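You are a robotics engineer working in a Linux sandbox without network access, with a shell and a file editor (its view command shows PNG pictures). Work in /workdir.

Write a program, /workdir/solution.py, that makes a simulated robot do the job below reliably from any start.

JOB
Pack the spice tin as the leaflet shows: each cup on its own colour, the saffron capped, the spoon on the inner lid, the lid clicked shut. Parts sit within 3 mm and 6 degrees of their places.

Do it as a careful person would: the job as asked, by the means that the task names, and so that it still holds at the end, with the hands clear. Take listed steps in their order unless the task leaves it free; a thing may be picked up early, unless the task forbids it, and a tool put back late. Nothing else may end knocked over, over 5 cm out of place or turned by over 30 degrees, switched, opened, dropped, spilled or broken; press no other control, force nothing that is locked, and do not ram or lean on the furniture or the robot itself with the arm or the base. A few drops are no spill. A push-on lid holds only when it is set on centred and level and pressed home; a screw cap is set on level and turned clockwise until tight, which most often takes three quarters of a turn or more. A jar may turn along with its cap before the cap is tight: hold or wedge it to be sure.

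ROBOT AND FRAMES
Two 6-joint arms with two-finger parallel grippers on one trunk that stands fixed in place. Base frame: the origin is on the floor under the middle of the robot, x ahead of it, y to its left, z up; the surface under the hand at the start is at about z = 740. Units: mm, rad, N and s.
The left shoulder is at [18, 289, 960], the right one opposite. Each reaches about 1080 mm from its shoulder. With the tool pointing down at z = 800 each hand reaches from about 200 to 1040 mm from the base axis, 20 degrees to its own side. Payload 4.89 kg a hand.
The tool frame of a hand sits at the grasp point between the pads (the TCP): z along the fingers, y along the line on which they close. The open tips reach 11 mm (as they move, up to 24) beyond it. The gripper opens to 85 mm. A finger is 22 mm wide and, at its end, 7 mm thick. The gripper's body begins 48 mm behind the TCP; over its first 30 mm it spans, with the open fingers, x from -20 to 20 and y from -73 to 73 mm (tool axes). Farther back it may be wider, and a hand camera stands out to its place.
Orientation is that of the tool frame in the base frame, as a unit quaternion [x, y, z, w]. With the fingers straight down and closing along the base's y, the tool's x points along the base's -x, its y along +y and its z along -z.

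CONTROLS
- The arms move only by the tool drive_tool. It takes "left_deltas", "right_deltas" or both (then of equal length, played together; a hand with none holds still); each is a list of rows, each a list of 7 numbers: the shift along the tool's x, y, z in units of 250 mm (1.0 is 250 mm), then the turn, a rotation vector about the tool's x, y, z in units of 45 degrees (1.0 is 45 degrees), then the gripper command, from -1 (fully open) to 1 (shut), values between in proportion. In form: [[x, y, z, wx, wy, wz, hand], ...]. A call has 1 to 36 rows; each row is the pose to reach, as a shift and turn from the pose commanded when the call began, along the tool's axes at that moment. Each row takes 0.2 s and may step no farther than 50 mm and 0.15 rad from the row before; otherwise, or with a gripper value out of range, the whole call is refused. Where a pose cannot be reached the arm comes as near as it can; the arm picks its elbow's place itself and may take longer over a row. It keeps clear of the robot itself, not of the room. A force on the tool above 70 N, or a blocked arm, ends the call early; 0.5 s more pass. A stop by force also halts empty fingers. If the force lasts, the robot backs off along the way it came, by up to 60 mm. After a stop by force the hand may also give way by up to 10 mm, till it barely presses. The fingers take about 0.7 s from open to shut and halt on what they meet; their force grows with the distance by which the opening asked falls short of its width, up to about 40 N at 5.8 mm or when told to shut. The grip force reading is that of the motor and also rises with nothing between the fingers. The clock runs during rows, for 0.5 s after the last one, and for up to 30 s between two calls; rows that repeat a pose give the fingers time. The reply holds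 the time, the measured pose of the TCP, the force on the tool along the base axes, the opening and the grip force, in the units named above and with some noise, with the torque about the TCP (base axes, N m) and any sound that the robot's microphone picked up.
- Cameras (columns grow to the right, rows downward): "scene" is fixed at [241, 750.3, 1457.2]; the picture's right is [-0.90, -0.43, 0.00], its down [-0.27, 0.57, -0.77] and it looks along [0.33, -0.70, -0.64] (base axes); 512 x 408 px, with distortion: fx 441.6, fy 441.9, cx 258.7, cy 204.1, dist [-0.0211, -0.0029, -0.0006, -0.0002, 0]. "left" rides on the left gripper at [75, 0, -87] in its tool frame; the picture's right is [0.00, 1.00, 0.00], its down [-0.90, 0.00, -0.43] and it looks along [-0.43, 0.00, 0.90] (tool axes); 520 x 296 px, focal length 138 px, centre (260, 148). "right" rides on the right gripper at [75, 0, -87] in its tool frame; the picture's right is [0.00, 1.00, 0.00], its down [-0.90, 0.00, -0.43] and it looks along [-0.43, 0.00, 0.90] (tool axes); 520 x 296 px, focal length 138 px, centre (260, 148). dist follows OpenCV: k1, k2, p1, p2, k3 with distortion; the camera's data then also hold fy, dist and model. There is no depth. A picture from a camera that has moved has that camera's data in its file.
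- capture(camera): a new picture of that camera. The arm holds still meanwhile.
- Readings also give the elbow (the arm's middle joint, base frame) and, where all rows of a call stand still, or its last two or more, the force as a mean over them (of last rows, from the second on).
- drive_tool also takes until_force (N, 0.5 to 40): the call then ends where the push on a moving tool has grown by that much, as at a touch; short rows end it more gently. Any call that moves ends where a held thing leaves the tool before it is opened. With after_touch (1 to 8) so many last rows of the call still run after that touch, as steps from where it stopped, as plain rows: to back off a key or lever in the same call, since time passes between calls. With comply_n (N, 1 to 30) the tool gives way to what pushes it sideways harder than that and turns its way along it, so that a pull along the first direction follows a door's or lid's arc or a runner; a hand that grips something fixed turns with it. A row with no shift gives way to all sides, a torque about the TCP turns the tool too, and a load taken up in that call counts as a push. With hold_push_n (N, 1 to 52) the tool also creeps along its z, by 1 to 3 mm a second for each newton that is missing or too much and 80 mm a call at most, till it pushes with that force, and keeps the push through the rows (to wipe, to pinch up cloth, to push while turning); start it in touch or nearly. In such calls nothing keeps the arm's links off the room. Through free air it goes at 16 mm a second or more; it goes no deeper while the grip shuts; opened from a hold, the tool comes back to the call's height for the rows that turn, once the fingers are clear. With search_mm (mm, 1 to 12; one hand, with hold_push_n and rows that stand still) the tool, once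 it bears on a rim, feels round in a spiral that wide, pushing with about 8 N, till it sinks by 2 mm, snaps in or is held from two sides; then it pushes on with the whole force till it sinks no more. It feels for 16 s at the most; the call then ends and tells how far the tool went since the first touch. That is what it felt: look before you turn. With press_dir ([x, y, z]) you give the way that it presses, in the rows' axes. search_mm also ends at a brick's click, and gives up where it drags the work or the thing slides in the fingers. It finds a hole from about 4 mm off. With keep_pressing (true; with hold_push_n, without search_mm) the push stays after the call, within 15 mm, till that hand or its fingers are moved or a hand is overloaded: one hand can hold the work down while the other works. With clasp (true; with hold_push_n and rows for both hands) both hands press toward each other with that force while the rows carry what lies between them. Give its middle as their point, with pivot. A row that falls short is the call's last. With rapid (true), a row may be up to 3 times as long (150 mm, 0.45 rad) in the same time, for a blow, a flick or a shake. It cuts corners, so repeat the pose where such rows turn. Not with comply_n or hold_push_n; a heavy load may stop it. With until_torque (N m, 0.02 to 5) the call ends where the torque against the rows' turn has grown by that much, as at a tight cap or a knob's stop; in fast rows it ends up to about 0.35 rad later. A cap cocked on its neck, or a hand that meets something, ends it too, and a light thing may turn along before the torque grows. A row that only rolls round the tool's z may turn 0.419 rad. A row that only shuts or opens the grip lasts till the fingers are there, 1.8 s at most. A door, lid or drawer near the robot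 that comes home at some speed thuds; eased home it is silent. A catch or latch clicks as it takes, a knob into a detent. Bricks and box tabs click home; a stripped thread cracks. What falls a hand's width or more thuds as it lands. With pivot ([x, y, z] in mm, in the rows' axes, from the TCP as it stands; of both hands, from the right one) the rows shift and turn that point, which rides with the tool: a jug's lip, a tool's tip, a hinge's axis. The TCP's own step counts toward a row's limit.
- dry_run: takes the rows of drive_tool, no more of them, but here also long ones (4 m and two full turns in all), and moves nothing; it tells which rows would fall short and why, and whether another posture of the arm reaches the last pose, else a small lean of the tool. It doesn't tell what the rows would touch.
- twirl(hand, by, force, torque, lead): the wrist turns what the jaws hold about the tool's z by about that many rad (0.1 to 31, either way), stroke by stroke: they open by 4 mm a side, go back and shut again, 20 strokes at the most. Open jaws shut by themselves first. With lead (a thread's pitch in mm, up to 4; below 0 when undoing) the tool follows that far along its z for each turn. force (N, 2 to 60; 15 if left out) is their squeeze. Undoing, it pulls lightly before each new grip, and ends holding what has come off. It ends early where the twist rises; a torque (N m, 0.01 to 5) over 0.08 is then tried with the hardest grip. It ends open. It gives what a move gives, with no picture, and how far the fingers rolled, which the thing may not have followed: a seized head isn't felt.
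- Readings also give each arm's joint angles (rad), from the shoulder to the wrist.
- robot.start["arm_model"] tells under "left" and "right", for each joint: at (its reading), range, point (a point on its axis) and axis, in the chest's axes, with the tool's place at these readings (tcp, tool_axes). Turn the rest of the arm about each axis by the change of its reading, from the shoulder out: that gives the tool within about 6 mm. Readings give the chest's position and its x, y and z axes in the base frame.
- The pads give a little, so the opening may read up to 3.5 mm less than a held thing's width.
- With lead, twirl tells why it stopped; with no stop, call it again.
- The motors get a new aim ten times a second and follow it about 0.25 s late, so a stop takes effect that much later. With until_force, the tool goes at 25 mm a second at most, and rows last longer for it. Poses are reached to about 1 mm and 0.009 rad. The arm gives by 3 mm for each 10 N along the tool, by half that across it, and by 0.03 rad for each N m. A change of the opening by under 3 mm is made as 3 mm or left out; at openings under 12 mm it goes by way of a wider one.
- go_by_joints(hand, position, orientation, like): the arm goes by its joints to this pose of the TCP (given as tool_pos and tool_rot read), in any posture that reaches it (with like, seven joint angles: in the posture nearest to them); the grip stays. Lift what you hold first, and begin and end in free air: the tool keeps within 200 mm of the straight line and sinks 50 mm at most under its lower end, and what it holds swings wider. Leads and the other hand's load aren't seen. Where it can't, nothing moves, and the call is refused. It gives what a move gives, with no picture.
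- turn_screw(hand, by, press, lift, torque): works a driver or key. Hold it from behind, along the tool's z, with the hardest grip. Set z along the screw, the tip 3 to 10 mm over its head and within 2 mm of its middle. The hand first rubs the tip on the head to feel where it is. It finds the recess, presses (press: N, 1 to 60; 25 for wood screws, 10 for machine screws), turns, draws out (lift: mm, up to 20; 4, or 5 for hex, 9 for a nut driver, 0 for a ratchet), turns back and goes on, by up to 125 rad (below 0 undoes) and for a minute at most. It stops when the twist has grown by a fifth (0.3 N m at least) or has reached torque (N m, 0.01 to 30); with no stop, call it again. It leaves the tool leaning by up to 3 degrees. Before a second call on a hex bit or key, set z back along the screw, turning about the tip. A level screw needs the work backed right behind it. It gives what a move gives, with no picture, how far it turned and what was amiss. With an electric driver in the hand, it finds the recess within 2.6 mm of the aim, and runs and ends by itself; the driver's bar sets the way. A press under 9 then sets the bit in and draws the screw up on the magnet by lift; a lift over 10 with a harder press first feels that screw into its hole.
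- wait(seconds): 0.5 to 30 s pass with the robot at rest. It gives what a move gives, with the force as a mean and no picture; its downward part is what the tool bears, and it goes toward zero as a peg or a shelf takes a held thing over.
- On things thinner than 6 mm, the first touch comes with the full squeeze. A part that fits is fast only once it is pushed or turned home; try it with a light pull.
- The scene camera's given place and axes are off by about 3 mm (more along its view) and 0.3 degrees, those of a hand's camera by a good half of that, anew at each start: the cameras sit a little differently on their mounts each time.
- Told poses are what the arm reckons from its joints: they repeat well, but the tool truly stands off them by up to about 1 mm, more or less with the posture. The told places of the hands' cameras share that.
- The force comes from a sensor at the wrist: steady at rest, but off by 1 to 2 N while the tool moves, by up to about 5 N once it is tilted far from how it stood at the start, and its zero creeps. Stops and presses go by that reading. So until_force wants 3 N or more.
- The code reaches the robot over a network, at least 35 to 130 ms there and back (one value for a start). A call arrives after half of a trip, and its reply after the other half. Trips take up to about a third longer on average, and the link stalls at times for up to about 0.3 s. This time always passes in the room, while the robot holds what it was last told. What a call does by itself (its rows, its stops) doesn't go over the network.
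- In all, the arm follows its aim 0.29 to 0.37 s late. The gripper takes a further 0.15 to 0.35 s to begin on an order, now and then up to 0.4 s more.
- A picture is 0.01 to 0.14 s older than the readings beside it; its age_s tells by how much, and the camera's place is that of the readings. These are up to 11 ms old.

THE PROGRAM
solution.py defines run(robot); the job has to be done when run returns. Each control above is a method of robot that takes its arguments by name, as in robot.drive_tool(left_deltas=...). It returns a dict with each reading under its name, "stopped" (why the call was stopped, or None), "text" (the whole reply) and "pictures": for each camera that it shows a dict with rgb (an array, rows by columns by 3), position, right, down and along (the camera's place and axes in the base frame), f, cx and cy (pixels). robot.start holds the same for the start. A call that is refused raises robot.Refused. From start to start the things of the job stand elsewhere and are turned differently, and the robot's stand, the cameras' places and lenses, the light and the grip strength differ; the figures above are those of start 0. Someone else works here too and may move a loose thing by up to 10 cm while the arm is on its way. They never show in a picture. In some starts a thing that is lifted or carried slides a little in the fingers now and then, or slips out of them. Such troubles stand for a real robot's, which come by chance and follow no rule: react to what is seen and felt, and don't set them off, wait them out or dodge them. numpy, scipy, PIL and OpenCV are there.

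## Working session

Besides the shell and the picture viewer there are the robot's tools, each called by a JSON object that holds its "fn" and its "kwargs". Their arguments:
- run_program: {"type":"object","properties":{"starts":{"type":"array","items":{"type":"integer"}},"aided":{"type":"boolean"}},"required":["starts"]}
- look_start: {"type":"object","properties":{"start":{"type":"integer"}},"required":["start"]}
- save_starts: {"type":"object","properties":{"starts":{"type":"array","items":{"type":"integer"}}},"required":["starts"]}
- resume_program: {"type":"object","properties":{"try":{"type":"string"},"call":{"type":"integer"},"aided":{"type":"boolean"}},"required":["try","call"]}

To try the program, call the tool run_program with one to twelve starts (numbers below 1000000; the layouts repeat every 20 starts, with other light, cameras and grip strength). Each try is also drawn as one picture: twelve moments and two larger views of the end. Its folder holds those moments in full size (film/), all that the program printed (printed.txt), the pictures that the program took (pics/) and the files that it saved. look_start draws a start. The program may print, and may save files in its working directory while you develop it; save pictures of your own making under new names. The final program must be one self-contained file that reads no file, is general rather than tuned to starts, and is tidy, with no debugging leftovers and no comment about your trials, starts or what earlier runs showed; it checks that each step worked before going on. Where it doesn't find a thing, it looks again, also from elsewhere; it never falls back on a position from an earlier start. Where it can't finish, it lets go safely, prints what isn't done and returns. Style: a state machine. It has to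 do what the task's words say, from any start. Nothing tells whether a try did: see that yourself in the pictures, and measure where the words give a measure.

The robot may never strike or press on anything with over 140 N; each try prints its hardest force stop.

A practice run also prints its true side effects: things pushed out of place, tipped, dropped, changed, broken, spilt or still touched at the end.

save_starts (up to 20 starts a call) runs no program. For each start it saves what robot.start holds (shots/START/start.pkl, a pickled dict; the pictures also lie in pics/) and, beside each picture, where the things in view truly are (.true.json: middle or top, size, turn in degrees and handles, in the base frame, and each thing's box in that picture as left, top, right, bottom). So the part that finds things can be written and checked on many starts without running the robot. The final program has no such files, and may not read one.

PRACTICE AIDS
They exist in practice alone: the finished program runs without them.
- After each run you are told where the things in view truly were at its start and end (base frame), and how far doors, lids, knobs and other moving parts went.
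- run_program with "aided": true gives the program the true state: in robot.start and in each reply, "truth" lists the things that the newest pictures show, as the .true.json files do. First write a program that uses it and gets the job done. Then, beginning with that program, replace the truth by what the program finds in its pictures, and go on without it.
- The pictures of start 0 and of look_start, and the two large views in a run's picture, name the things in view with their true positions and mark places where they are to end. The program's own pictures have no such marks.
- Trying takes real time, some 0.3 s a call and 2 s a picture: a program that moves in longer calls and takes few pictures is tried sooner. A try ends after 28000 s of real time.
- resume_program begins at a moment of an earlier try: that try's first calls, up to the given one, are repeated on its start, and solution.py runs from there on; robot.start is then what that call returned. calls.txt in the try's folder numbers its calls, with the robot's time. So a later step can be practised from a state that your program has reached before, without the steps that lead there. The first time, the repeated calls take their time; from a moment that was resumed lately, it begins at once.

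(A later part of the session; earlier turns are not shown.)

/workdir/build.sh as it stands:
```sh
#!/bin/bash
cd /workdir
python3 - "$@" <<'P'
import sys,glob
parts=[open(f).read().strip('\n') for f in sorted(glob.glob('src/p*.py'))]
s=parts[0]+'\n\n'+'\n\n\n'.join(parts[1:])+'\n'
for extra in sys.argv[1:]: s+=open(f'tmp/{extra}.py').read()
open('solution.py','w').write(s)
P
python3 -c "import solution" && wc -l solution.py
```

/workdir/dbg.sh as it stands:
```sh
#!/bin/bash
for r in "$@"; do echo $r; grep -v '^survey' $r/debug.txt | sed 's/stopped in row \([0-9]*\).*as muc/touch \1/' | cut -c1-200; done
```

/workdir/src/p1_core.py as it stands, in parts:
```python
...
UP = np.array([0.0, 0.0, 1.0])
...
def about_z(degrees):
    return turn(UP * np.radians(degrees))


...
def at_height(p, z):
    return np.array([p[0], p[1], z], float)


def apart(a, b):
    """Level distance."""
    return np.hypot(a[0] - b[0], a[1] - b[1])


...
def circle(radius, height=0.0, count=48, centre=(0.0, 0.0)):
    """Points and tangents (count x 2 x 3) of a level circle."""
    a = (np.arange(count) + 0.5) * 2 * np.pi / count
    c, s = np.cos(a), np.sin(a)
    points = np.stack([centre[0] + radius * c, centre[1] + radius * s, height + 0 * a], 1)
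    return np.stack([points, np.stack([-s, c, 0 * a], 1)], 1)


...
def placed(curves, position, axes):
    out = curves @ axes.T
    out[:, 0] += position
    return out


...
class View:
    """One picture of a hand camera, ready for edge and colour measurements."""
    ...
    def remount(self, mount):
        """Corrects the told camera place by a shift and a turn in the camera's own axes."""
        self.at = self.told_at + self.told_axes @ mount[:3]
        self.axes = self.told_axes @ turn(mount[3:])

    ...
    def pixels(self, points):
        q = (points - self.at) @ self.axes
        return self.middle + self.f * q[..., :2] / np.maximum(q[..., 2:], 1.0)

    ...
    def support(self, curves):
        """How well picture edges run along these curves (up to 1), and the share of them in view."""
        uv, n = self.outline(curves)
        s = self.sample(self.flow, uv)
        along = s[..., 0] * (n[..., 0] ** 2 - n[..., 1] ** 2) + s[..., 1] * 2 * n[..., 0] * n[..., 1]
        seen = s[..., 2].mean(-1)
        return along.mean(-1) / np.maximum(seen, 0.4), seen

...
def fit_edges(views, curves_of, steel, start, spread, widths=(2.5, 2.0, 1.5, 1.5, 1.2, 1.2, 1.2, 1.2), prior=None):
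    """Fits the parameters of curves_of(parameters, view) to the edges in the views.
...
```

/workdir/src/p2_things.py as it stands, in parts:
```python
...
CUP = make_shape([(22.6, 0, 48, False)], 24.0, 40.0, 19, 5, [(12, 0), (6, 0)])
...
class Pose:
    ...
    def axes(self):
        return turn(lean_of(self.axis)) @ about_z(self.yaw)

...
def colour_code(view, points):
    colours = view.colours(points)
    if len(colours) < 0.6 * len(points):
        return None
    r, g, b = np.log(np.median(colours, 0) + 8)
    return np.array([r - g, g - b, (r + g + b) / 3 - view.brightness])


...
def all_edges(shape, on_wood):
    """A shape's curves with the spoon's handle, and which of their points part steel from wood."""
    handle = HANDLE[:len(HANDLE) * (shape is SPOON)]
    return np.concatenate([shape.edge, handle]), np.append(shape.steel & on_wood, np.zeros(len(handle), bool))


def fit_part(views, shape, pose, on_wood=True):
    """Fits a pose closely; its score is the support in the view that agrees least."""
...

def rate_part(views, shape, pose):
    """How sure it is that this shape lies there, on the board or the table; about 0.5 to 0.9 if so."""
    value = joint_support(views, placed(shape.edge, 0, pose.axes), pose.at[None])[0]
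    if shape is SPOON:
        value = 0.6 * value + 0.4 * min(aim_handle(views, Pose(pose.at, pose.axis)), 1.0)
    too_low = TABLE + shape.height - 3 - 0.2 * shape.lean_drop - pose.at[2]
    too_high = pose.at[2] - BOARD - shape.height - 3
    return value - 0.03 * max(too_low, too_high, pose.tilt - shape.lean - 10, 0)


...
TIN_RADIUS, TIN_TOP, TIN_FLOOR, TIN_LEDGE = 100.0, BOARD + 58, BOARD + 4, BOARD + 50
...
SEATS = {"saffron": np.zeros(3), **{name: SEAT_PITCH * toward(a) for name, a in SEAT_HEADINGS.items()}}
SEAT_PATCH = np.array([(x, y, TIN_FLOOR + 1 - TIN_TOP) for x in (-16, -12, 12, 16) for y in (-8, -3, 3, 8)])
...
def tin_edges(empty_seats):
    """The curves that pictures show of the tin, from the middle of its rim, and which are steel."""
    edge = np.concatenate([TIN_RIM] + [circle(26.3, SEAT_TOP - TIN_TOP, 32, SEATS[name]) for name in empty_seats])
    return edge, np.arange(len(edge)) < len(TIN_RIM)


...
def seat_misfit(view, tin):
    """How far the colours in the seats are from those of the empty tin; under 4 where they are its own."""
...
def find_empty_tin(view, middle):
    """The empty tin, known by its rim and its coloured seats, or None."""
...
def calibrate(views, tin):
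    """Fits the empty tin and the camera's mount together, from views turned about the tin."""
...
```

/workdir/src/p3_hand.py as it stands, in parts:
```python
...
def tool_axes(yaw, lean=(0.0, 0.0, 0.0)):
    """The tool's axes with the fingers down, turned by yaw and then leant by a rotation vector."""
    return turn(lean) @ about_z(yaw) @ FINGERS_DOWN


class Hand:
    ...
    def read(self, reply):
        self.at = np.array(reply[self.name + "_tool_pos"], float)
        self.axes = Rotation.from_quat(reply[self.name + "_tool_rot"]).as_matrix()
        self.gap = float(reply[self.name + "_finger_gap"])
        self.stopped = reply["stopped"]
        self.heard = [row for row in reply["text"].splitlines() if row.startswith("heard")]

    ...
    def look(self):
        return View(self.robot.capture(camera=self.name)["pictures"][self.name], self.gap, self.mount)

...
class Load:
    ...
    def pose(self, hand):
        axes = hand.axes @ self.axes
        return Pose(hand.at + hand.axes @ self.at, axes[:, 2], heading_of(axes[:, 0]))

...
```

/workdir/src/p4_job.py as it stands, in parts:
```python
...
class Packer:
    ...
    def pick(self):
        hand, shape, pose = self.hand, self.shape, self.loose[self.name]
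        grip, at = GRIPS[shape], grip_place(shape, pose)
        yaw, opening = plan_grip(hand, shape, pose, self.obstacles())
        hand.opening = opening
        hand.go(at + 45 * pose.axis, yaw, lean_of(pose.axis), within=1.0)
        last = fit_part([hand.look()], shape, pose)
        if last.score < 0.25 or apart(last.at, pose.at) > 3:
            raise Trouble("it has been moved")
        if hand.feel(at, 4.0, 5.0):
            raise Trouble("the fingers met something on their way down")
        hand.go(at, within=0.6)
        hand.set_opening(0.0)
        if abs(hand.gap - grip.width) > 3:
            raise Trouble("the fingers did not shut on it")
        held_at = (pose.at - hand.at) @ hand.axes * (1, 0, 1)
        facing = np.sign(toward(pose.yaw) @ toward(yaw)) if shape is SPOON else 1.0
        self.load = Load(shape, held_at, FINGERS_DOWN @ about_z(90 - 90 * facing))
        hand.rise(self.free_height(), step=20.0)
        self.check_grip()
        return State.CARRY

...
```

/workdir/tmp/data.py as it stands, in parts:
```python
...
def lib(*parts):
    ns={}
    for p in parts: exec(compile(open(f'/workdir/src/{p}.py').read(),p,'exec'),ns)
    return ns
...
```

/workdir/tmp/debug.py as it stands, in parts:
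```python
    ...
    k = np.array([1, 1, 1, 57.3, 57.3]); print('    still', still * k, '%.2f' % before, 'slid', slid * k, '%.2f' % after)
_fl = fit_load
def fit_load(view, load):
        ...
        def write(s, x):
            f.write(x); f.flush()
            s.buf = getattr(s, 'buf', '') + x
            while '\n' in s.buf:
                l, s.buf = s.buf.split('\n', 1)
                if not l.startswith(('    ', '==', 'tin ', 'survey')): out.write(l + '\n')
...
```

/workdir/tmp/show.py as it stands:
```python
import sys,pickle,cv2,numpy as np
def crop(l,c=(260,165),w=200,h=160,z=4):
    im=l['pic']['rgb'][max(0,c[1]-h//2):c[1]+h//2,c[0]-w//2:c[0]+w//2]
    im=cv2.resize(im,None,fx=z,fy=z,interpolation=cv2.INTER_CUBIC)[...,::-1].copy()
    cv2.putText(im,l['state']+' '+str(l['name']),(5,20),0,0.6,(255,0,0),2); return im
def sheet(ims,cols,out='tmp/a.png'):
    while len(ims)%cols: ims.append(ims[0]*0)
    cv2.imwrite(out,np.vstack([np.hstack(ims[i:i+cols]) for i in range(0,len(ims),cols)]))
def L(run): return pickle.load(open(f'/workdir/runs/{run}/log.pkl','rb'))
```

```bash
cd /workdir && for r in runs/010_*; do ./dbg.sh $r | tail -n +10 | head -45; done
```

```text
    ! call 66 [691.    9.7 828.8] F [-0.1 -0.4  0.4] Tq [-40.  20.   0.] gap 40.3 touch 9 []
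    tin(3) [690.3   9.7 808. ] tilt 0.0 yaw -0.4 sc 0.72 d [-0.2  0.3] TRUE [690.  10. 779.] tilt 0 yaw
    fit [690.8   8.5 802.6] tilt 1.4 yaw -90.2 sc 0.60 d [ 0.5 -1.2 -1.1] TRUE [690.  10. 808.] tilt 0 yaw 158.0 z [800.0, 817.0]
== spoon (right) call 74 t=130 pic 28
    located [525.3 -22.3 769.3] tilt 0.0 yaw 104.7 sc 0.80 TRUE [523.8 -22.4 760. ] tilt 0 yaw 104.0 z [750.0, 769.0]
    fit [525.4 -28.  763.4] tilt 1.7 yaw 103.5 sc 0.81 d [ 0.2 -5.7 -5.9] TRUE [523.8 -22.4 760. ] tilt 0 yaw 104.0 z [750.0, 769.0]
spoon: it has been moved
== spoon (right) call 87 t=148 pic 32
    located [525.2 -22.6 769.5] tilt 0.0 yaw 104.7 sc 0.79 TRUE [523.8 -22.4 760. ] tilt 0 yaw 104.0 z [750.0, 769.0]
    fit [525.2 -26.9 764.5] tilt 1.6 yaw 103.4 sc 0.81 d [-0.  -4.3 -5. ] TRUE [523.8 -22.4 760. ] tilt 0 yaw 104.0 z [750.0, 769.0]
spoon: it has been moved
Not done: spoon, lid
== inner lid (right) call 70 t=122 pic 27
    located [ 663.8 -343.2  753.5] tilt 0.0 yaw 5.5 sc 0.51 TRUE [ 663. -343.  758.] tilt 0 yaw 2.0 z [750.0, 767.0]
    fit [ 664.1 -342.5  753.5] tilt 0.4 yaw 5.5 sc 0.62 d [0.4 0.7 0. ] TRUE [ 663. -343.  758.] tilt 0 yaw 2.0 z [750.0, 767.0]
    still [ 0.5  0.1 -0.  -0.   0.3] 0.60 slid [ 0.7 -0.1 -0.  -0.1  0.1] 0.61
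    load [-0.  -0.  23.8] -> [ 0.2  0.  23.8] axis [-0.1 -0. ] seen at [591.4 -38.3 825. ] TRUE [591. -38. 830.] tilt 0 yaw 2.0 z [822.0, 839.0]
    seat call 87
    ! call 92 [590.2 -39.4 827.1] F [-0.6 -0.1 -0.5] Tq [  70. -150.   40.] gap 40.6 touch 9 []
    tin(3) [589.8 -39.5 808. ] tilt 0.0 yaw -1.0 sc 0.78 d [-0.3  0. ] TRUE [590. -40. 779.] tilt 0 yaw
    fit [590.  -39.7 801.8] tilt 1.5 yaw -90.8 sc 0.58 d [ 0.3 -0.3 -1.9] TRUE [590. -40. 808.] tilt 0 yaw 2.0 z [800.0, 817.0]
== spoon (right) call 100 t=172 pic 35
    located [408.5  68.8 768.9] tilt 0.0 yaw 332.9 sc 0.65 TRUE [408.   67.8 760. ] tilt 0 yaw -26.0 z [750.0, 769.0]
    fit [409.1  67.5 766.5] tilt 4.8 yaw 333.9 sc 0.74 d [ 0.6 -1.2 -2.4] TRUE [408.   67.8 760. ] tilt 0 yaw -26.0 z [750.0, 769.0]
    still [ 1.1  0.3  1.2  0.2 -0.9] 0.91 slid [-0.7  0.1  5.2 -0.3 -4.6] 0.92
    load [34.2  0.  16.6] -> [34.8  0.1 17.4] axis [0.4 0.1] seen at [589.1 -40.  849.9] TRUE [589.3 -41.  840. ] tilt 8 yaw -91.0 z [826.0, 855.0]
    tin(1) [589.6 -39.5 808. ] tilt 0.0 yaw -1.0 sc 0.85 d [-0.2 -0. ] TRUE [590. -40. 779.] tilt 0 yaw
    seat call 117
    ! call 121 [589.4 -74.3 844. ] F [-0.2 -0.4 -0.3] Tq [ 70. -70.  10.] gap 10.1 stopped in row 10 (right hand): the force on the tool changed by as mu []
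    tin(3) [590.  -39.5 808. ] tilt 0.0 yaw -1.0 sc 0.72 d [ 0.3 -0. ] TRUE [590. -40. 779.] tilt 0 yaw
    fit [591.3 -39.7 821.6] tilt 2.8 yaw -92.2 sc 0.75 d [ 1.   0.1 -1.6] TRUE [590.3 -40.  813. ] tilt 0 yaw -91.0 z [803.0, 822.0]
    tin(3) [590.3 -40.2 808. ] tilt 0.0 yaw -1.0 sc 0.81 d [ 0.4 -0.7] TRUE [590. -40. 779.] tilt 0 yaw
== lid (left) call 137 t=233 pic 46
    located [640.7 244.3 781.6] tilt 0.0 yaw 1.9 sc 0.77 TRUE [640. 245. 779.] tilt 0 yaw 90.0 z [750.0, 808.0]
    fit [640.8 244.4 781.5] tilt 0.9 yaw 1.8 sc 0.80 d [ 0.1  0.1 -0.2] TRUE [640. 245. 779.] tilt 0 yaw 90.0 z [750.0, 808.0]
    still [-0.  -0.2 -0.6 -0.   1.1] 0.76 slid [-0.1 -0.2 -0.5 -0.1  1.3] 0.76
    load [-0.9  0.  30.8] -> [-0.9 -0.1 30.5] axis [-0.5 -0. ] seen at [590.1 -40.6 871.1] TRUE [589. -40. 868.] tilt 0 yaw 90.0 z [839.0, 897.0]
    seat call 155
    ! call 161 [589.4 -39.8 860.1] F [ 0.9  0.5 -1.2] Tq [ 50. -30.  10.] gap 29.6 touch 19 []
    press (14,) [589.3 -39.8 859.3] F [ 1.3 -0.2 11.8] Tq [150.  70.  20.]
    ! call 163 [589.5 -39.9 858.3] F [ 0.   0.8 18.2] Tq [80. 60. 30.] gap 29.6  ['heard: snap']
    press (22,) [589.5 -39.9 858.3] F [ 0.   0.8 18.2] Tq [80. 60. 30.]
    fit [590.4 -40.6 827.4] tilt 0.4 yaw -90.8 sc 0.71 d [ 0.  -0.4 -0.6] TRUE [590. -40. 825.] tilt 0 yaw 90.0 z [796.0, 854.0]
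The tin is packed and shut.
```

```bash
cd /workdir && python3 - <<'E'
s=open('src/p2_things.py').read()
s=s.replace('''def rate_part(''','''def still_there(view, shape, pose):
    """Whether a new picture shows the part at the same place."""
    edge, steel = all_edges(shape, True)

    def curves_of(x, _):
        return placed(edge, pose.at + (x[0], x[1], 0), pose.axes)

    x = fit_edges([view], curves_of, steel, [0, 0], [3, 3])
    DBG2(x, view.support(curves_of(x, view))[0])
    return np.hypot(*x) < 2.5 and view.support(curves_of(x, view))[0] > 0.25


def rate_part(''')
open('src/p2_things.py','w').write(s)
s=open('src/p4_job.py').read()
s=s.replace('''        last = fit_part([hand.look()], shape, pose)
        if last.score < 0.25 or apart(last.at, pose.at) > 3:
''','''        if not still_there(hand.look(), shape, pose):
''')
open('src/p4_job.py','w').write(s)
s=open('tmp/debug.py').read()
s=s.replace("_fl = fit_load","def DBG2(x, s): print('    there', x, '%.2f' % s)\n_fl = fit_load")
open('tmp/debug.py','w').write(s)
E
./build.sh debug
```

```text
1244 solution.py
```

{"fn": "run_program", "kwargs": {"starts": [0,2,11,14,16,19], "aided": true}}

```text
start 0: the program ran to its end; ended at 759 s after 427 calls; force stops 0; side effects: none; picture: runs/011_start0/film.png
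truly, at the start (base frame, mm): turmeric cup middle [482.0, -313.0, 766.0], turned -79.0 degrees; ginger cup middle [535.0, 274.0, 770.0], turned -98.0 degrees; pepper cup middle [519.0, -396.0, 770.0], turned 22.0 degrees; cardamom cup middle [560.0, 355.0, 770.0], turned -89.0 degrees; cinnamon cup middle [639.0, -415.0, 766.0], turned 12.0 degrees; sugar cup middle [835.0, 158.0, 770.0], turned 69.0 degrees; saffron cup middle [486.0, 383.0, 766.0], turned -1.0 degrees; flat inner lid middle [745.0, -265.0, 758.0], turned -90.0 degrees; spice spoon middle [527.0, -56.0, 760.0], turned 31.0 degrees; small cup lid middle [511.0, 28.0, 756.0], turned -109.0 degrees; spice tin lid middle [741.0, 349.0, 779.0], turned -67.0 degrees; spice tin middle [690.0, 10.0, 779.0], turned -90.0 degrees; spice board middle [685.0, 10.0, 745.0], turned -90.0 degrees
truly, at the end (base frame, mm): turmeric cup middle [627.0, 9.0, 774.0], turned -174.0 degrees; ginger cup middle [658.0, -45.0, 774.0], turned 12.0 degrees; pepper cup middle [722.0, -45.0, 774.0], turned -42.0 degrees; cardamom cup middle [755.0, 10.0, 774.0], turned -92.0 degrees; cinnamon cup middle [721.0, 65.0, 774.0], turned 72.0 degrees; sugar cup middle [658.0, 65.0, 774.0], turned 9.0 degrees; saffron cup middle [691.0, 10.0, 774.0], turned -89.0 degrees; flat inner lid middle [745.0, -265.0, 758.0], turned -90.0 degrees; spice spoon middle [527.0, -56.0, 760.0], turned 31.0 degrees; small cup lid middle [691.0, 10.0, 790.0], turned -84.0 degrees; spice tin lid middle [741.0, 349.0, 779.0], turned -67.0 degrees; spice tin leaflet middle [998.0, 111.0, 873.0], turned -92.0 degrees; spice tin middle [690.0, 10.0, 779.0], turned -90.0 degrees; spice board middle [685.0, 10.0, 745.0], turned -90.0 degrees
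ginger: it met something above its place
sugar: it does not sit in its place
sugar: it is not where it was seen
sugar: it is not to be seen
sugar: it is not to be seen
sugar: the right hand does not reach its aim
sugar: the right hand does not reach its aim
sugar: the right hand does not reach its aim
sugar: the right hand does not reach its aim
Not done: sugar, inner lid, spoon, lid

start 2: the program ran to its end; ended at 1812 s after 931 calls; force stops 0; side effects: none; picture: runs/011_start2/film.png
truly, at the start (base frame, mm): turmeric cup middle [536.0, -174.0, 770.0], turned 104.0 degrees; ginger cup middle [530.0, 150.0, 770.0], turned -108.0 degrees; pepper cup middle [502.0, -74.0, 770.0], turned -26.0 degrees; cardamom cup middle [525.0, 410.0, 770.0], turned -171.0 degrees; cinnamon cup middle [541.0, -274.0, 770.0], turned -51.0 degrees; sugar cup middle [820.0, 180.0, 770.0], turned -83.0 degrees; saffron cup middle [526.0, 272.0, 770.0], turned -94.0 degrees; flat inner lid middle [748.0, -287.0, 758.0], turned -58.0 degrees; spice spoon middle [540.0, 10.0, 760.0], turned -171.0 degrees; small cup lid middle [820.0, -60.0, 756.0], turned 90.0 degrees; spice tin lid middle [777.0, 438.0, 779.0], turned 54.0 degrees; spice tin middle [690.0, 60.0, 779.0], turned -90.0 degrees; spice board middle [685.0, 60.0, 745.0], turned -90.0 degrees
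truly, at the end (base frame, mm): turmeric cup middle [536.0, -174.0, 770.0], turned 104.0 degrees; ginger cup middle [530.0, 150.0, 770.0], turned -108.0 degrees; pepper cup middle [502.0, -74.0, 770.0], turned -26.0 degrees; cardamom cup middle [525.0, 410.0, 770.0], turned -171.0 degrees; cinnamon cup middle [541.0, -274.0, 770.0], turned -51.0 degrees; sugar cup middle [820.0, 180.0, 770.0], turned -83.0 degrees; saffron cup middle [526.0, 272.0, 770.0], turned -94.0 degrees; flat inner lid middle [748.0, -287.0, 758.0], turned -58.0 degrees; spice spoon middle [540.0, 10.0, 760.0], turned -171.0 degrees; small cup lid middle [820.0, -60.0, 756.0], turned 90.0 degrees; spice tin lid middle [777.0, 438.0, 779.0], turned 54.0 degrees
tin: it is not to be seen
tin: it is not to be seen
tin: it is not to be seen
tin: it is not to be seen
tin: it is not to be seen
tin: it is not to be seen
tin: it is not to be seen
Not done: saffron, cap, cinnamon, cardamom, pepper, ginger, turmeric, sugar, inner lid, spoon, lid

start 11: the program ran to its end; ended at 2983 s after 1479 calls; force stops 0; side effects: none; picture: runs/011_start11/film.png
truly, at the start (base frame, mm): turmeric cup middle [446.0, -129.0, 770.0], turned -162.0 degrees; ginger cup middle [405.0, 327.0, 770.0], turned 172.0 degrees; pepper cup middle [405.0, -303.0, 770.0], turned -76.0 degrees; cardamom cup middle [599.0, 113.0, 770.0], turned -79.0 degrees; cinnamon cup middle [496.0, -253.0, 770.0], turned -5.0 degrees; sugar cup middle [720.0, 80.0, 770.0], turned -83.0 degrees; saffron cup middle [454.0, 193.0, 770.0], turned -129.0 degrees; flat inner lid middle [569.0, -410.0, 758.0], turned 106.0 degrees; spice spoon middle [388.0, 3.0, 750.0], turned 84.0 degrees; small cup lid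 middle [720.0, -160.0, 756.0], turned 90.0 degrees; spice tin lid middle [667.0, 272.0, 779.0], turned 1.0 degrees; spice tin middle [590.0, -40.0, 779.0], turned -90.0 degrees; spice board middle [585.0, -40.0, 745.0], turned -90.0 degrees
truly, at the end (base frame, mm): turmeric cup middle [446.0, -129.0, 770.0], turned -162.0 degrees; ginger cup middle [405.0, 327.0, 770.0], turned 172.0 degrees; pepper cup middle [405.0, -303.0, 770.0], turned -76.0 degrees; cardamom cup middle [599.0, 113.0, 770.0], turned -79.0 degrees; cinnamon cup middle [496.0, -253.0, 770.0], turned -5.0 degrees; sugar cup middle [720.0, 80.0, 770.0], turned -83.0 degrees; saffron cup middle [454.0, 193.0, 770.0], turned -129.0 degrees; flat inner lid middle [569.0, -410.0, 758.0], turned 106.0 degrees; spice spoon middle [388.0, 3.0, 750.0], turned 84.0 degrees; small cup lid middle [720.0, -160.0, 756.0], turned 90.0 degrees; spice tin lid middle [667.0, 272.0, 779.0], turned 1.0 degrees
tin: it is not to be seen
tin: it is not to be seen
tin: it is not to be seen
tin: it is not to be seen
tin: it is not to be seen
tin: it is not to be seen
tin: it is not to be seen
Not done: saffron, cap, cinnamon, cardamom, pepper, ginger, turmeric, sugar, inner lid, spoon, lid

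start 14: the program ran to its end; ended at 937 s after 526 calls; force stops 0; side effects: none; picture: runs/011_start14/film.png
truly, at the start (base frame, mm): turmeric cup middle [587.0, -183.0, 770.0], turned -9.0 degrees; ginger cup middle [593.0, 47.0, 770.0], turned 74.0 degrees; pepper cup middle [573.0, -351.0, 770.0], turned 67.0 degrees; cardamom cup middle [617.0, 307.0, 770.0], turned -47.0 degrees; cinnamon cup middle [686.0, -518.0, 766.0], turned -4.0 degrees; sugar cup middle [870.0, 30.0, 770.0], turned -83.0 degrees; saffron cup middle [731.0, 63.0, 770.0], turned 93.0 degrees; flat inner lid middle [795.0, -365.0, 758.0], turned -90.0 degrees; spice spoon middle [589.0, -256.0, 760.0], turned -16.0 degrees; small cup lid middle [870.0, -210.0, 756.0], turned 90.0 degrees; spice tin lid middle [774.0, 210.0, 779.0], turned -93.0 degrees; spice tin middle [740.0, -90.0, 779.0], turned -90.0 degrees; spice board middle [735.0, -90.0, 745.0], turned -90.0 degrees
truly, at the end (base frame, mm): spice tin lid middle [740.0, -89.0, 825.0], turned -93.0 degrees
ginger: the right hand was stopped: stopped in row 5 (right hand): the held thing left the tool; the commanded pose is now the measured one
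turmeric: the right hand was stopped: stopped in row 4 (right hand): the held thing left the tool; the commanded pose is now the measured one
The tin is packed and shut.

start 16: the program ran to its end; ended at 1530 s after 794 calls; force stops 0; side effects: none; picture: runs/011_start16/film.png
truly, at the start (base frame, mm): turmeric cup middle [482.0, -133.0, 766.0], turned 175.0 degrees; ginger cup middle [525.0, 166.0, 770.0], turned -114.0 degrees; pepper cup middle [529.0, 63.0, 770.0], turned -73.0 degrees; cardamom cup middle [526.0, 446.0, 770.0], turned 148.0 degrees; cinnamon cup middle [548.0, -321.0, 770.0], turned 98.0 degrees; sugar cup middle [561.0, 247.0, 770.0], turned 64.0 degrees; saffron cup middle [641.0, 238.0, 770.0], turned 76.0 degrees; flat inner lid middle [704.0, -322.0, 758.0], turned -171.0 degrees; spice spoon middle [745.0, 259.0, 760.0], turned 126.0 degrees; small cup lid middle [820.0, -60.0, 756.0], turned 90.0 degrees; spice tin lid middle [754.0, 435.0, 779.0], turned -3.0 degrees; spice tin middle [690.0, 60.0, 779.0], turned -90.0 degrees; spice board middle [685.0, 60.0, 745.0], turned -90.0 degrees
truly, at the end (base frame, mm): turmeric cup middle [482.0, -133.0, 766.0], turned 175.0 degrees; ginger cup middle [525.0, 166.0, 770.0], turned -114.0 degrees; pepper cup middle [529.0, 63.0, 770.0], turned -73.0 degrees; cardamom cup middle [526.0, 446.0, 770.0], turned 148.0 degrees; cinnamon cup middle [548.0, -321.0, 770.0], turned 98.0 degrees; sugar cup middle [561.0, 247.0, 770.0], turned 64.0 degrees; saffron cup middle [641.0, 238.0, 770.0], turned 76.0 degrees; flat inner lid middle [704.0, -322.0, 758.0], turned -171.0 degrees; spice spoon middle [745.0, 259.0, 760.0], turned 126.0 degrees; small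 cup lid middle [820.0, -60.0, 756.0], turned 90.0 degrees; spice tin lid middle [754.0, 435.0, 779.0], turned -3.0 degrees
tin: it is not to be seen
tin: it is not to be seen
tin: it is not to be seen
tin: it is not to be seen
tin: it is not to be seen
tin: it is not to be seen
tin: it is not to be seen
Not done: saffron, cap, cinnamon, cardamom, pepper, ginger, turmeric, sugar, inner lid, spoon, lid

start 19: the program ran to its end; ended at 2974 s after 1479 calls; force stops 0; side effects: none; picture: runs/011_start19/film.png
truly, at the start (base frame, mm): turmeric cup middle [390.0, -125.0, 770.0], turned 129.0 degrees; ginger cup middle [479.0, 181.0, 770.0], turned 51.0 degrees; pepper cup middle [354.0, 115.0, 770.0], turned -141.0 degrees; cardamom cup middle [353.0, 362.0, 770.0], turned -136.0 degrees; cinnamon cup middle [332.0, -208.0, 766.0], turned 125.0 degrees; sugar cup middle [670.0, 146.0, 770.0], turned 15.0 degrees; saffron cup middle [460.0, 300.0, 770.0], turned -2.0 degrees; flat inner lid middle [595.0, -315.0, 758.0], turned -90.0 degrees; spice spoon middle [381.0, 30.0, 760.0], turned 4.0 degrees; small cup lid middle [497.0, -456.0, 755.0], turned 78.0 degrees; spice tin lid middle [614.0, 337.0, 779.0], turned -88.0 degrees; spice tin middle [540.0, -40.0, 779.0], turned -90.0 degrees; spice board middle [535.0, -40.0, 745.0], turned -90.0 degrees; spice tin leaflet middle [849.0, -41.0, 873.0], turned -91.0 degrees
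truly, at the end (base frame, mm): turmeric cup middle [390.0, -125.0, 770.0], turned 129.0 degrees; ginger cup middle [479.0, 181.0, 770.0], turned 51.0 degrees; pepper cup middle [354.0, 115.0, 770.0], turned -141.0 degrees; cardamom cup middle [353.0, 362.0, 770.0], turned -136.0 degrees; cinnamon cup middle [332.0, -208.0, 766.0], turned 125.0 degrees; sugar cup middle [670.0, 146.0, 770.0], turned 15.0 degrees; saffron cup middle [460.0, 300.0, 770.0], turned -2.0 degrees; flat inner lid middle [595.0, -315.0, 758.0], turned -90.0 degrees; spice spoon middle [381.0, 30.0, 760.0], turned 4.0 degrees; small cup lid middle [497.0, -456.0, 755.0], turned 78.0 degrees; spice tin lid middle [614.0, 337.0, 779.0], turned -88.0 degrees
tin: it is not to be seen
tin: it is not to be seen
tin: it is not to be seen
tin: it is not to be seen
tin: it is not to be seen
tin: it is not to be seen
tin: it is not to be seen
Not done: saffron, cap, cinnamon, cardamom, pepper, ginger, turmeric, sugar, inner lid, spoon, lid
```

```bash
cd /workdir && cat > tmp/t_ft.py <<'E'
import sys; sys.path.insert(0,'tmp')
from data import *
from show import L,crop,sheet
ns=lib('p0_head','p1_core','p2_things'); globals().update(ns)
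np.set_printoptions(precision=2,suppress=True,linewidth=200)
ims=[]
for r in ('011_start2','011_start11','011_start16','011_start19'):
    ls=L(r)[:13]; c=np.array(ls[0]['truth']['spice tin']['centre']); print(r,c)
    for i,l in enumerate(ls):
        v=View(l['pic'],l['gap'])
        if abs(v.tool_at[2]-900)<5 and i+3<len(ls):
            t=find_empty_tin(v,c)
            V=[View(k['pic'],k['gap']) for k in ls[i:i+4]]
            tin,m=calibrate(V,t or Pose(at_height(c,TIN_TOP),UP))
            edge,_=tin_edges(SEATS)
            print(' ',i,l['hand'],t and (t.at,t.yaw),tin.at,'%.1f'%tin.yaw,m[:3],[round(float(w.support(placed(edge,tin.at,tin.axes))[0]),2) for w in V],'mis %.1f'%seat_misfit(V[0],tin))
            if i<3: print('   ',{n:colour_code(V[0],tin.at+(s+SEAT_PATCH)@tin.axes.T) for n,s in SEATS.items()})
            if i<3: ims.append(crop(l,c=(260,148),w=300,h=280,z=2))
sheet(ims,2)
E
python3 tmp/t_ft.py
```

```text
011_start2 [690.  60. 779.]
  1 left (array([690.,  60., 808.]), 0) [689.56  60.6  808.  ] 0.3 [-0.31 -0.22 -1.47] [0.77, 0.76, 0.8, 0.78] mis 6.5
    {'saffron': array([ 1.06,  0.28, -1.04], dtype=float32), 'cardamom': array([-0.05,  0.56, -0.38], dtype=float32), 'cinnamon': array([ 0.49,  0.44, -0.99], dtype=float32), 'sugar': array([ 0.12,  0.16, -0.46], dtype=float32), 'turmeric': array([ 0.4 ,  1.09, -0.76], dtype=float32), 'ginger': array([ 0.23,  0.42, -0.52], dtype=float32), 'pepper': array([ 0.19,  0.2 , -1.45], dtype=float32)}
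  5 left (array([693.,  60., 808.]), 0) [689.52  60.59 808.  ] 0.2 [-0.13 -0.66 -1.47] [0.77, 0.76, 0.8, 0.79] mis 5.7
  9 left (array([693.,  60., 808.]), 0) [689.42  60.56 808.  ] 0.0 [ 0.2  -0.1  -1.51] [0.77, 0.77, 0.8, 0.78] mis 5.8
011_start11 [590. -40. 779.]
  1 left (array([593., -40., 808.]), 0) [591.81 -38.92 808.  ] 0.1 [ 1.39  0.88 -1.53] [0.73, 0.72, 0.74, 0.72] mis 7.0
    {'saffron': array([ 1.08,  0.31, -1.09], dtype=float32), 'cardamom': array([ 0.02,  0.56, -0.46], dtype=float32), 'cinnamon': array([ 0.56,  0.4 , -1.16], dtype=float32), 'sugar': array([ 0.17,  0.14, -0.3 ], dtype=float32), 'turmeric': array([ 0.45,  1.05, -0.87], dtype=float32), 'ginger': array([ 0.27,  0.41, -0.41], dtype=float32), 'pepper': array([ 0.25,  0.2 , -1.43], dtype=float32)}
  5 left (array([593., -40., 808.]), 0) [591.85 -38.93 808.  ] 0.0 [ 1.48  0.2  -1.38] [0.74, 0.74, 0.72, 0.71] mis 7.3
  9 left (array([593., -40., 808.]), 0) [591.95 -38.85 808.  ] 0.1 [ 1.61  0.27 -1.43] [0.74, 0.75, 0.73, 0.73] mis 7.2
011_start16 [690.  60. 779.]
  1 left (array([690.,  63., 808.]), 0) [688.62  60.54 808.  ] 0.4 [-0.44 -1.5  -1.53] [0.75, 0.7, 0.77, 0.72] mis 5.5
    {'saffron': array([ 0.99,  0.25, -1.1 ], dtype=float32), 'cardamom': array([-0.05,  0.47, -0.34], dtype=float32), 'cinnamon': array([ 0.49,  0.37, -0.93], dtype=float32), 'sugar': array([ 0.09,  0.12, -0.3 ], dtype=float32), 'turmeric': array([ 0.38,  1.07, -0.79], dtype=float32), 'ginger': array([ 0.21,  0.38, -0.73], dtype=float32), 'pepper': array([ 0.17,  0.2 , -1.58], dtype=float32)}
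  5 left (array([690.,  63., 808.]), 0) [688.62  60.53 808.  ] 0.4 [-0.87 -1.13 -1.63] [0.75, 0.71, 0.77, 0.72] mis 5.4
  9 left (array([690.,  63., 808.]), 0) [688.73  60.53 808.  ] 0.2 [ 0.15 -1.5  -1.46] [0.77, 0.7, 0.77, 0.72] mis 5.6
011_start19 [540. -40. 779.]
  1 left (array([540., -40., 808.]), 0) [539.69 -39.93 808.  ] -0.2 [0.48 1.22 1.4 ] [0.72, 0.7, 0.69, 0.63] mis 6.4
    {'saffron': array([ 1.01,  0.31, -1.24], dtype=float32), 'cardamom': array([ 0.01,  0.44, -0.47], dtype=float32), 'cinnamon': array([ 0.44,  0.41, -1.23], dtype=float32), 'sugar': array([ 0.11,  0.15, -0.18], dtype=float32), 'turmeric': array([ 0.42,  1.16, -1.05], dtype=float32), 'ginger': array([ 0.22,  0.43, -0.71], dtype=float32), 'pepper': array([ 0.19,  0.28, -1.51], dtype=float32)}
  5 left (array([540., -40., 808.]), 0) [539.47 -39.75 808.  ] 0.1 [-0.21  0.94  1.31] [0.72, 0.69, 0.69, 0.64] mis 6.3
  9 left (array([540., -40., 808.]), 0) [539.54 -39.76 808.  ] 0.2 [0.09 1.63 1.27] [0.73, 0.68, 0.7, 0.64] mis 6.2
```

View /workdir/tmp/a.png

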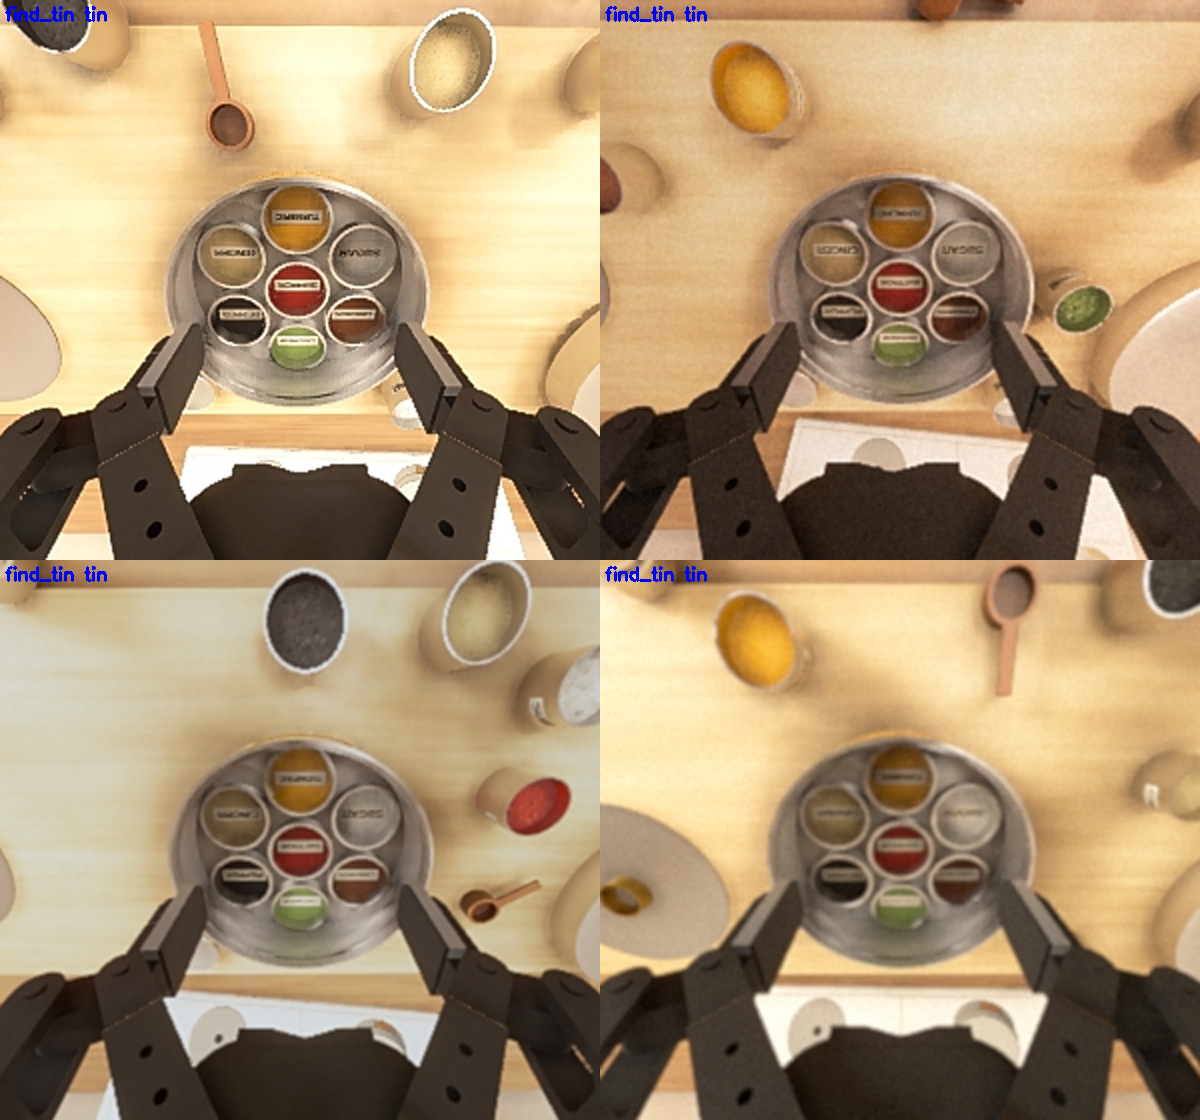

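```bash
cd /workdir && ./dbg.sh runs/011_start0 | grep -v there | head -110 | cut -c1-170
```

```text
runs/011_start0
tin [689.3   9.6 808. ] tilt 0.0 yaw -0.0 sc 0.81 TRUE [690.  10. 779.] tilt 0 yaw -90.0 z [750.0, 808.0] [array([ 0.8, -0.5, -5.5]), array([-0.2, -0.2, -1. ])]
== saffron (left) call 48 t=85 pic 21
    located [478.5 383.5 785.4] tilt 21.5 yaw 0.7 sc 0.83 TRUE [486. 383. 766.] tilt 19 yaw -1.0 z [739.0, 793.0]
    still [-0.3  0.2 -0.2 -0.  -0.4] 0.70 slid [-5.7  0.   6.8  0.3 -9.1] 0.86
    load [-0.3  0.   1. ] -> [-5.9  0.   7.8] axis [9.  0.3] seen at [694.8   9.5 854.9] TRUE [688.   9. 842.] tilt 1 yaw -91.0 z [821.0, 862.0]
    tin(1) [689.8  10.3 808. ] tilt 0.0 yaw 0.4 sc 0.75 d [0.5 0.7] TRUE [690.  10. 779.] tilt 0 yaw
    seat call 64
    ! call 69 [685.4  10.4 808.5] F [0.8 0.8 1.1] Tq [-90.  20.  20.] gap 48.0 touch 10 []
    tin(3) [689.4  10.3 808. ] tilt 0.0 yaw 0.1 sc 0.60 d [-0.4 -0.1] TRUE [690.  10. 779.] tilt 0 yaw
    fit [690.5  10.8 793.5] tilt 1.7 yaw -88.7 sc 0.79 d [ 1.1  0.5 -0.5] TRUE [691.  11. 774.] tilt 0 yaw -89.0 z [754.0, 794.0]
== cap (left) call 77 t=143 pic 29
    located [510.6  27.9 762.7] tilt 0.0 yaw -1.1 sc 0.63 TRUE [511.  28. 756.] tilt 0 yaw -109.0 z [750.0, 763.0]
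    still [-1.   0.1 -1.  -0.  -0.3] 0.78 slid [-0.8 -0.  -1.7 -0.3  0.2] 0.78
    load [0.1 0.  9.9] -> [-0.5  0.   9.4] axis [ 0.2 -0. ] seen at [691.1  11.  834.2] TRUE [691.  11. 828.] tilt 0 yaw -84.0 z [821.0, 834.0]
    tin(1) [689.3  10.4 808. ] tilt 0.0 yaw 0.7 sc 0.67 d [-0.2  0.2] TRUE [690.  10. 779.] tilt 0 yaw
    seat call 93
    ! call 97 [690.   10.5 807.7] F [-0.5 -0.2  1.3] Tq [ 20. -40. -10.] gap 54.0 touch 9h []
    ! call 98 [690.6  10.1 806.3] F [-3.5  1.8 14.9] Tq [50. 50. 10.] gap 54.0  ['heard: snap']
    press (14,) [690.6  10.1 806.3] F [-3.5  1.8 14.9] Tq [50. 50. 10.]
    tin(3) [689.6  10.2 808. ] tilt 0.0 yaw 0.2 sc 0.62 d [ 0.3 -0.2] TRUE [690.  10. 779.] tilt 0 yaw
    fit [690.6  10.2 796.6] tilt 0.6 yaw -90.8 sc 0.60 d [-0.1 -0.5  0.1] TRUE [691.  10. 790.] tilt 0 yaw -84.0 z [784.0, 797.0]
== cinnamon (right) call 109 t=75 pic 37
    located [ 638.2 -421.7  785.3] tilt 20.3 yaw 0.8 sc 0.96 TRUE [ 639. -415.  766.] tilt 19 yaw 12.0 z [738.0, 794.0]
    still [-0.6 -0.1  0.3  0.   0.1] 0.80 slid [-1.3 -0.   1.1  0.4 -0. ] 0.81
    load [-0.3 -0.   1.8] -> [-0.6 -0.   1.9] axis [-0.  0.] seen at [720.4  64.8 863.3] TRUE [720.  65. 843.] tilt 1 yaw 72.0 z [822.0, 864.0]
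    tin(1) [689.4  10.2 808. ] tilt 0.0 yaw 0.1 sc 0.72 d [-0.2 -0. ] TRUE [690.  10. 779.] tilt 0 yaw
    seat call 125
    ! call 131 [720.9  64.3 796.7] F [ 0.3 -0.3  0.9] Tq [60.  0.  0.] gap 47.6 stopped in row 12 (right hand): the force on the tool changed by as mu []
    tin(3) [689.4   9.8 808. ] tilt 0.0 yaw -0.0 sc 0.72 d [-0.  -0.4] TRUE [690.  10. 779.] tilt 0 yaw
    fit [720.6  65.  794.3] tilt 1.0 yaw -90.2 sc 0.87 d [-0.6  0.3  0.3] TRUE [721.  65. 774.] tilt 0 yaw 72.0 z [754.0, 794.0]
== cardamom (left) call 141 t=200 pic 45
    located [559.7 355.5 789.6] tilt 0.0 yaw 2.0 sc 0.92 TRUE [560. 355. 770.] tilt 0 yaw -89.0 z [750.0, 790.0]
    still [-0.6  0.1 -1.1 -0.  -0.7] 0.63 slid [-5.8  0.   5.5  0.  -9.3] 0.84
    load [-0.5 -0.   1.3] -> [-6.3  0.   6.7] axis [9.3 0. ] seen at [758.1   9.8 855.9] TRUE [753.  10. 842.] tilt 0 yaw -94.0 z [822.0, 862.0]
    tin(1) [689.6  10.3 808. ] tilt 0.0 yaw 0.4 sc 0.73 d [0.2 0.5] TRUE [690.  10. 779.] tilt 0 yaw
    seat call 158
    ! call 163 [748.4  11.7 808. ] F [0.  0.2 0.3] Tq [-80. -60.  20.] gap 48.0 touch 10 []
    tin(3) [689.6  10.3 808. ] tilt 0.0 yaw 0.7 sc 0.66 d [0. 0.] TRUE [690.  10. 779.] tilt 0 yaw
    fit [754.7  10.2 793.5] tilt 1.3 yaw -89.0 sc 0.81 d [ 1.6 -0.9 -0.5] TRUE [755.  10. 774.] tilt 0 yaw -92.0 z [754.0, 794.0]
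== pepper (right) call 173 t=262 pic 53
    located [ 518.6 -396.5  790.2] tilt 0.0 yaw 2.2 sc 0.93 TRUE [ 519. -396.  770.] tilt 0 yaw 22.0 z [750.0, 790.0]
    still [-0.2 -0.2  0.1 -0.  -0.8] 0.79 slid [-0.5 -0.3  0.5 -0.  -1.2] 0.80
    load [-0.1 -0.   1.8] -> [-0.3 -0.1  1.8] axis [ 0.4 -0. ] seen at [720.5 -44.9 863.8] TRUE [721. -45. 844.] tilt 0 yaw -42.0 z [824.0, 864.0]
    tin(1) [689.6   9.4 808. ] tilt 0.0 yaw 0.2 sc 0.68 d [ 0.  -0.9] TRUE [690.  10. 779.] tilt 0 yaw
    seat call 190
    ! call 196 [722.  -44.6 796.2] F [-0.3 -0.3  1. ] Tq [ 60. -80.  10.] gap 47.6 stopped in row 13 (right hand): the force on the tool changed by as mu []
    tin(3) [689.4   9.6 808. ] tilt 0.0 yaw 0.5 sc 0.71 d [-0.2  0.2] TRUE [690.  10. 779.] tilt 0 yaw
    fit [721.8 -45.4 794.2] tilt 1.1 yaw -89.2 sc 0.94 d [ 0.2 -0.2  0.2] TRUE [722. -45. 774.] tilt 0 yaw -42.0 z [754.0, 794.0]
== ginger (left) call 206 t=323 pic 61
    located [534.6 274.4 789.1] tilt 0.0 yaw 0.2 sc 0.74 TRUE [535. 274. 770.] tilt 0 yaw -98.0 z [750.0, 790.0]
    still [-1.2  0.2 -1.5  0.  -1. ] 0.54 slid [-4.5  0.2  1.4  0.4 -9.7] 0.76
    load [-0. -0.  1.] -> [-4.5  0.2  2.4] axis [9.7 0.4] seen at [659.8 -41.9 860. ] TRUE [657. -45. 842.] tilt 1 yaw -43.0 z [822.0, 863.0]
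    tin(1) [689.2   9.9 808. ] tilt 0.0 yaw 1.1 sc 0.70 d [-0.2  0.3] TRUE [690.  10. 779.] tilt 0 yaw
    seat call 221
    ! call 223 [656.6 -49.1 836.6] F [-0.2  0.7  1. ] Tq [-80. -50.  40.] gap 47.6 touch 8h []
ginger: it met something above its place
    ! call 226 [534.6 274.3 790.5] F [0.1 0.3 0.4] Tq [-50.   0.  20.] gap 47.6 touch 27 []
== ginger (left) call 231 t=435 pic 66
    located [534.3 275.2 789.4] tilt 0.0 yaw 0.1 sc 0.75 TRUE [534. 275. 770.] tilt 0 yaw -43.0 z [750.0, 790.0]
    still [-1.   0.2 -1.5  0.  -1.4] 0.56 slid [ -3.7   0.2   0.7   0.6 -10.4] 0.63
    load [-0.1  0.   1.6] -> [-0.6  0.1  0.9] axis [0.7 0. ] seen at [657.6 -45.5 862.5] TRUE [657. -45. 843.] tilt 0 yaw 12.0 z [823.0, 863.0]
    tin(1) [689.1  10.  808. ] tilt 0.0 yaw 1.2 sc 0.68 d [-0.1  0.2] TRUE [690.  10. 779.] tilt 0 yaw
    seat call 246
    ! call 251 [657.9 -46.  795. ] F [0.2 0.5 0.7] Tq [-90.  20.  10.] gap 47.6 touch 13 []
    tin(3) [689.5   9.9 808. ] tilt 0.0 yaw 0.1 sc 0.63 d [ 0.4 -0.2] TRUE [690.  10. 779.] tilt 0 yaw
    fit [657.8 -45.8 795. ] tilt 2.8 yaw -91.1 sc 0.73 d [-0.  -0.6  1. ] TRUE [658. -45. 774.] tilt 0 yaw 12.0 z [754.0, 794.0]
== turmeric (right) call 261 t=385 pic 74
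    located [ 475.7 -313.8  785.5] tilt 17.3 yaw -1.1 sc 0.89 TRUE [ 482. -313.  766.] tilt 16 yaw -79.0 z [738.0, 793.0]
    still [ 0.2  0.  -0.4 -0.   0.2] 0.64 slid [ 1.1  0.1 -1.8 -0.1  0.8] 0.60
    load [-0.5  0.   1.4] -> [-0.4  0.   1.2] axis [-0.1 -0. ] seen at [625.8  10.4 864.6] TRUE [627.  10. 843.] tilt 1 yaw -173.0 z [823.0, 864.0]
    tin(1) [689.8   9.6 808. ] tilt 0.0 yaw 0.4 sc 0.80 d [ 0.3 -0.2] TRUE [690.  10. 779.] tilt 0 yaw
    seat call 279
    ! call 285 [626.1   9.3 796.8] F [-0.1  0.   0.9] Tq [-10. -60.  10.] gap 47.6 stopped in row 12 (right hand): the force on the tool changed by as mu []
    tin(3) [689.3   9.5 808. ] tilt 0.0 yaw -0.7 sc 0.67 d [-0.5 -0.1] TRUE [690.  10. 779.] tilt 0 yaw
    fit [626.2   8.6 795.4] tilt 2.4 yaw -91.7 sc 0.85 d [ 0.4 -1.7  1.4] TRUE [627.   9. 774.] tilt 0 yaw -174.0 z [754.0, 794.0]
== sugar (left) call 295 t=491 pic 82
    located [834.6 158.3 790. ] tilt 0.0 yaw -0.5 sc 0.67 TRUE [835. 158. 770.] tilt 0 yaw 69.0 z [750.0, 790.0]
    still [-0.8  0.  -1.6 -0.  -1.9] 0.60 slid [ 0.4  0.1 -3.5 -0.  -2.9] 0.59
    load [0.4 0.  1.5] -> [-0.1  0.   0.7] axis [ 0.9 -0. ] seen at [657.7  65.8 862.8] TRUE [657.  65. 842.] tilt 0 yaw 9.0 z [822.0, 862.0]
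    tin(1) [689.2   9.9 808. ] tilt 0.0 yaw -1.6 sc 0.77 d [-0.1  0.4] TRUE [690.  10. 779.] tilt 0 yaw
    seat call 312
    ! call 316 [659.   65.8 795.7] F [0.3 0.8 0.6] Tq [-130.   40.    0.] gap 48.0 touch 12 []
    tin(3) [689.2  10.2 808. ] tilt 0.0 yaw -1.6 sc 0.62 d [0.  0.3] TRUE [690.  10. 779.] tilt 0 yaw
    fit [657.3  65.4 796.9] tilt 2.7 yaw -93.1 sc 0.69 d [-1.7 -0.7  2.9] TRUE [658.  65. 774.] tilt 0 yaw 9.0 z [754.0, 794.0]
sugar: it does not sit in its place
== sugar (left) call 326 t=613 pic 90
sugar: it is not where it was seen
sugar: it is not to be seen
sugar: it is not to be seen
== sugar (right) call 412 t=736 pic 126
sugar: the right hand does not reach its aim
== sugar (right) call 416 t=747 pic 126
sugar: the right hand does not reach its aim
== sugar (right) call 420 t=752 pic 126
sugar: the right hand does not reach its aim
sugar: the right hand does not reach its aim
Not done: sugar, inner lid, spoon, lid
```

```bash
cd /workdir && cat > tmp/t_load.py <<'E'
import sys; sys.path.insert(0,'tmp')
from data import *
from show import L,crop,sheet
ns=lib('p0_head','p1_core','p2_things','p3_hand'); globals().update(ns)
np.set_printoptions(precision=2,suppress=True,linewidth=200)
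ims=[]
LL=L('011_start0')
for l in [l for l in LL if l['state']=='carry'][:9]:
    if l['name']=='cap': continue
    v=View(l['pic'],l['gap'],l['mount']); at,ax=l['load']
    z=5; im=crop(l,c=(260,165),w=110,h=110,z=z)
    for cur in (CUP.edge,circle(24,-40)):
        uv=v.pixels(placed(cur,v.tool_at+v.tool_axes@at,v.tool_axes@ax)[:,0])
        for u,w in uv: cv2.circle(im,(int((u-205+.5)*z),int((w-110+.5)*z)),1,(0,255,0),-1)
    ims.append(im)
sheet(ims,3)
# focal check
for h in ('left','right'):
  ls=[l for l in LL if l['state']=='find_tin' and l['hand']==h][-4:]
  V=[View(l['pic'],l['gap']) for l in ls]; edge,steel=tin_edges(SEATS)
  def curves_of(x,view):
      view.remount(x[3:9]); view.f=ls[0]['pic']['f']*(1+x[9]); return placed(edge,at_height(x,TIN_TOP),about_z(x[2]))
  x=fit_edges(V,curves_of,steel,[690,10,0]+[0]*7,[4,4,4]+[3]*3+[0.004]*3+[0.02],widths=(4,4,3,3,2,2,1.5,1.5,1.2,1.2,1.2))
  print(h,ls[0]['pic']['f'],x[:6],np.degrees(x[6:9]),x[9]*100, [l['mount'] for l in LL if l['hand']==h][-1]*[1,1,1,57,57,57])
E
python3 tmp/t_load.py
```

```text
left 138.3 [689.45  10.13   0.25   0.84  -0.52  -5.23] [-0.17 -0.19 -0.16] -0.17915660207031975 [ 0.81 -0.54 -5.48 -0.18 -0.18 -0.16]
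right 138.3 [689.34   9.61   0.02  -0.25  -0.21  -2.18] [-0.14 -0.04  0.28] 0.8749296795070789 [-0.18 -0.22 -0.96 -0.11 -0.05  0.3 ]
```

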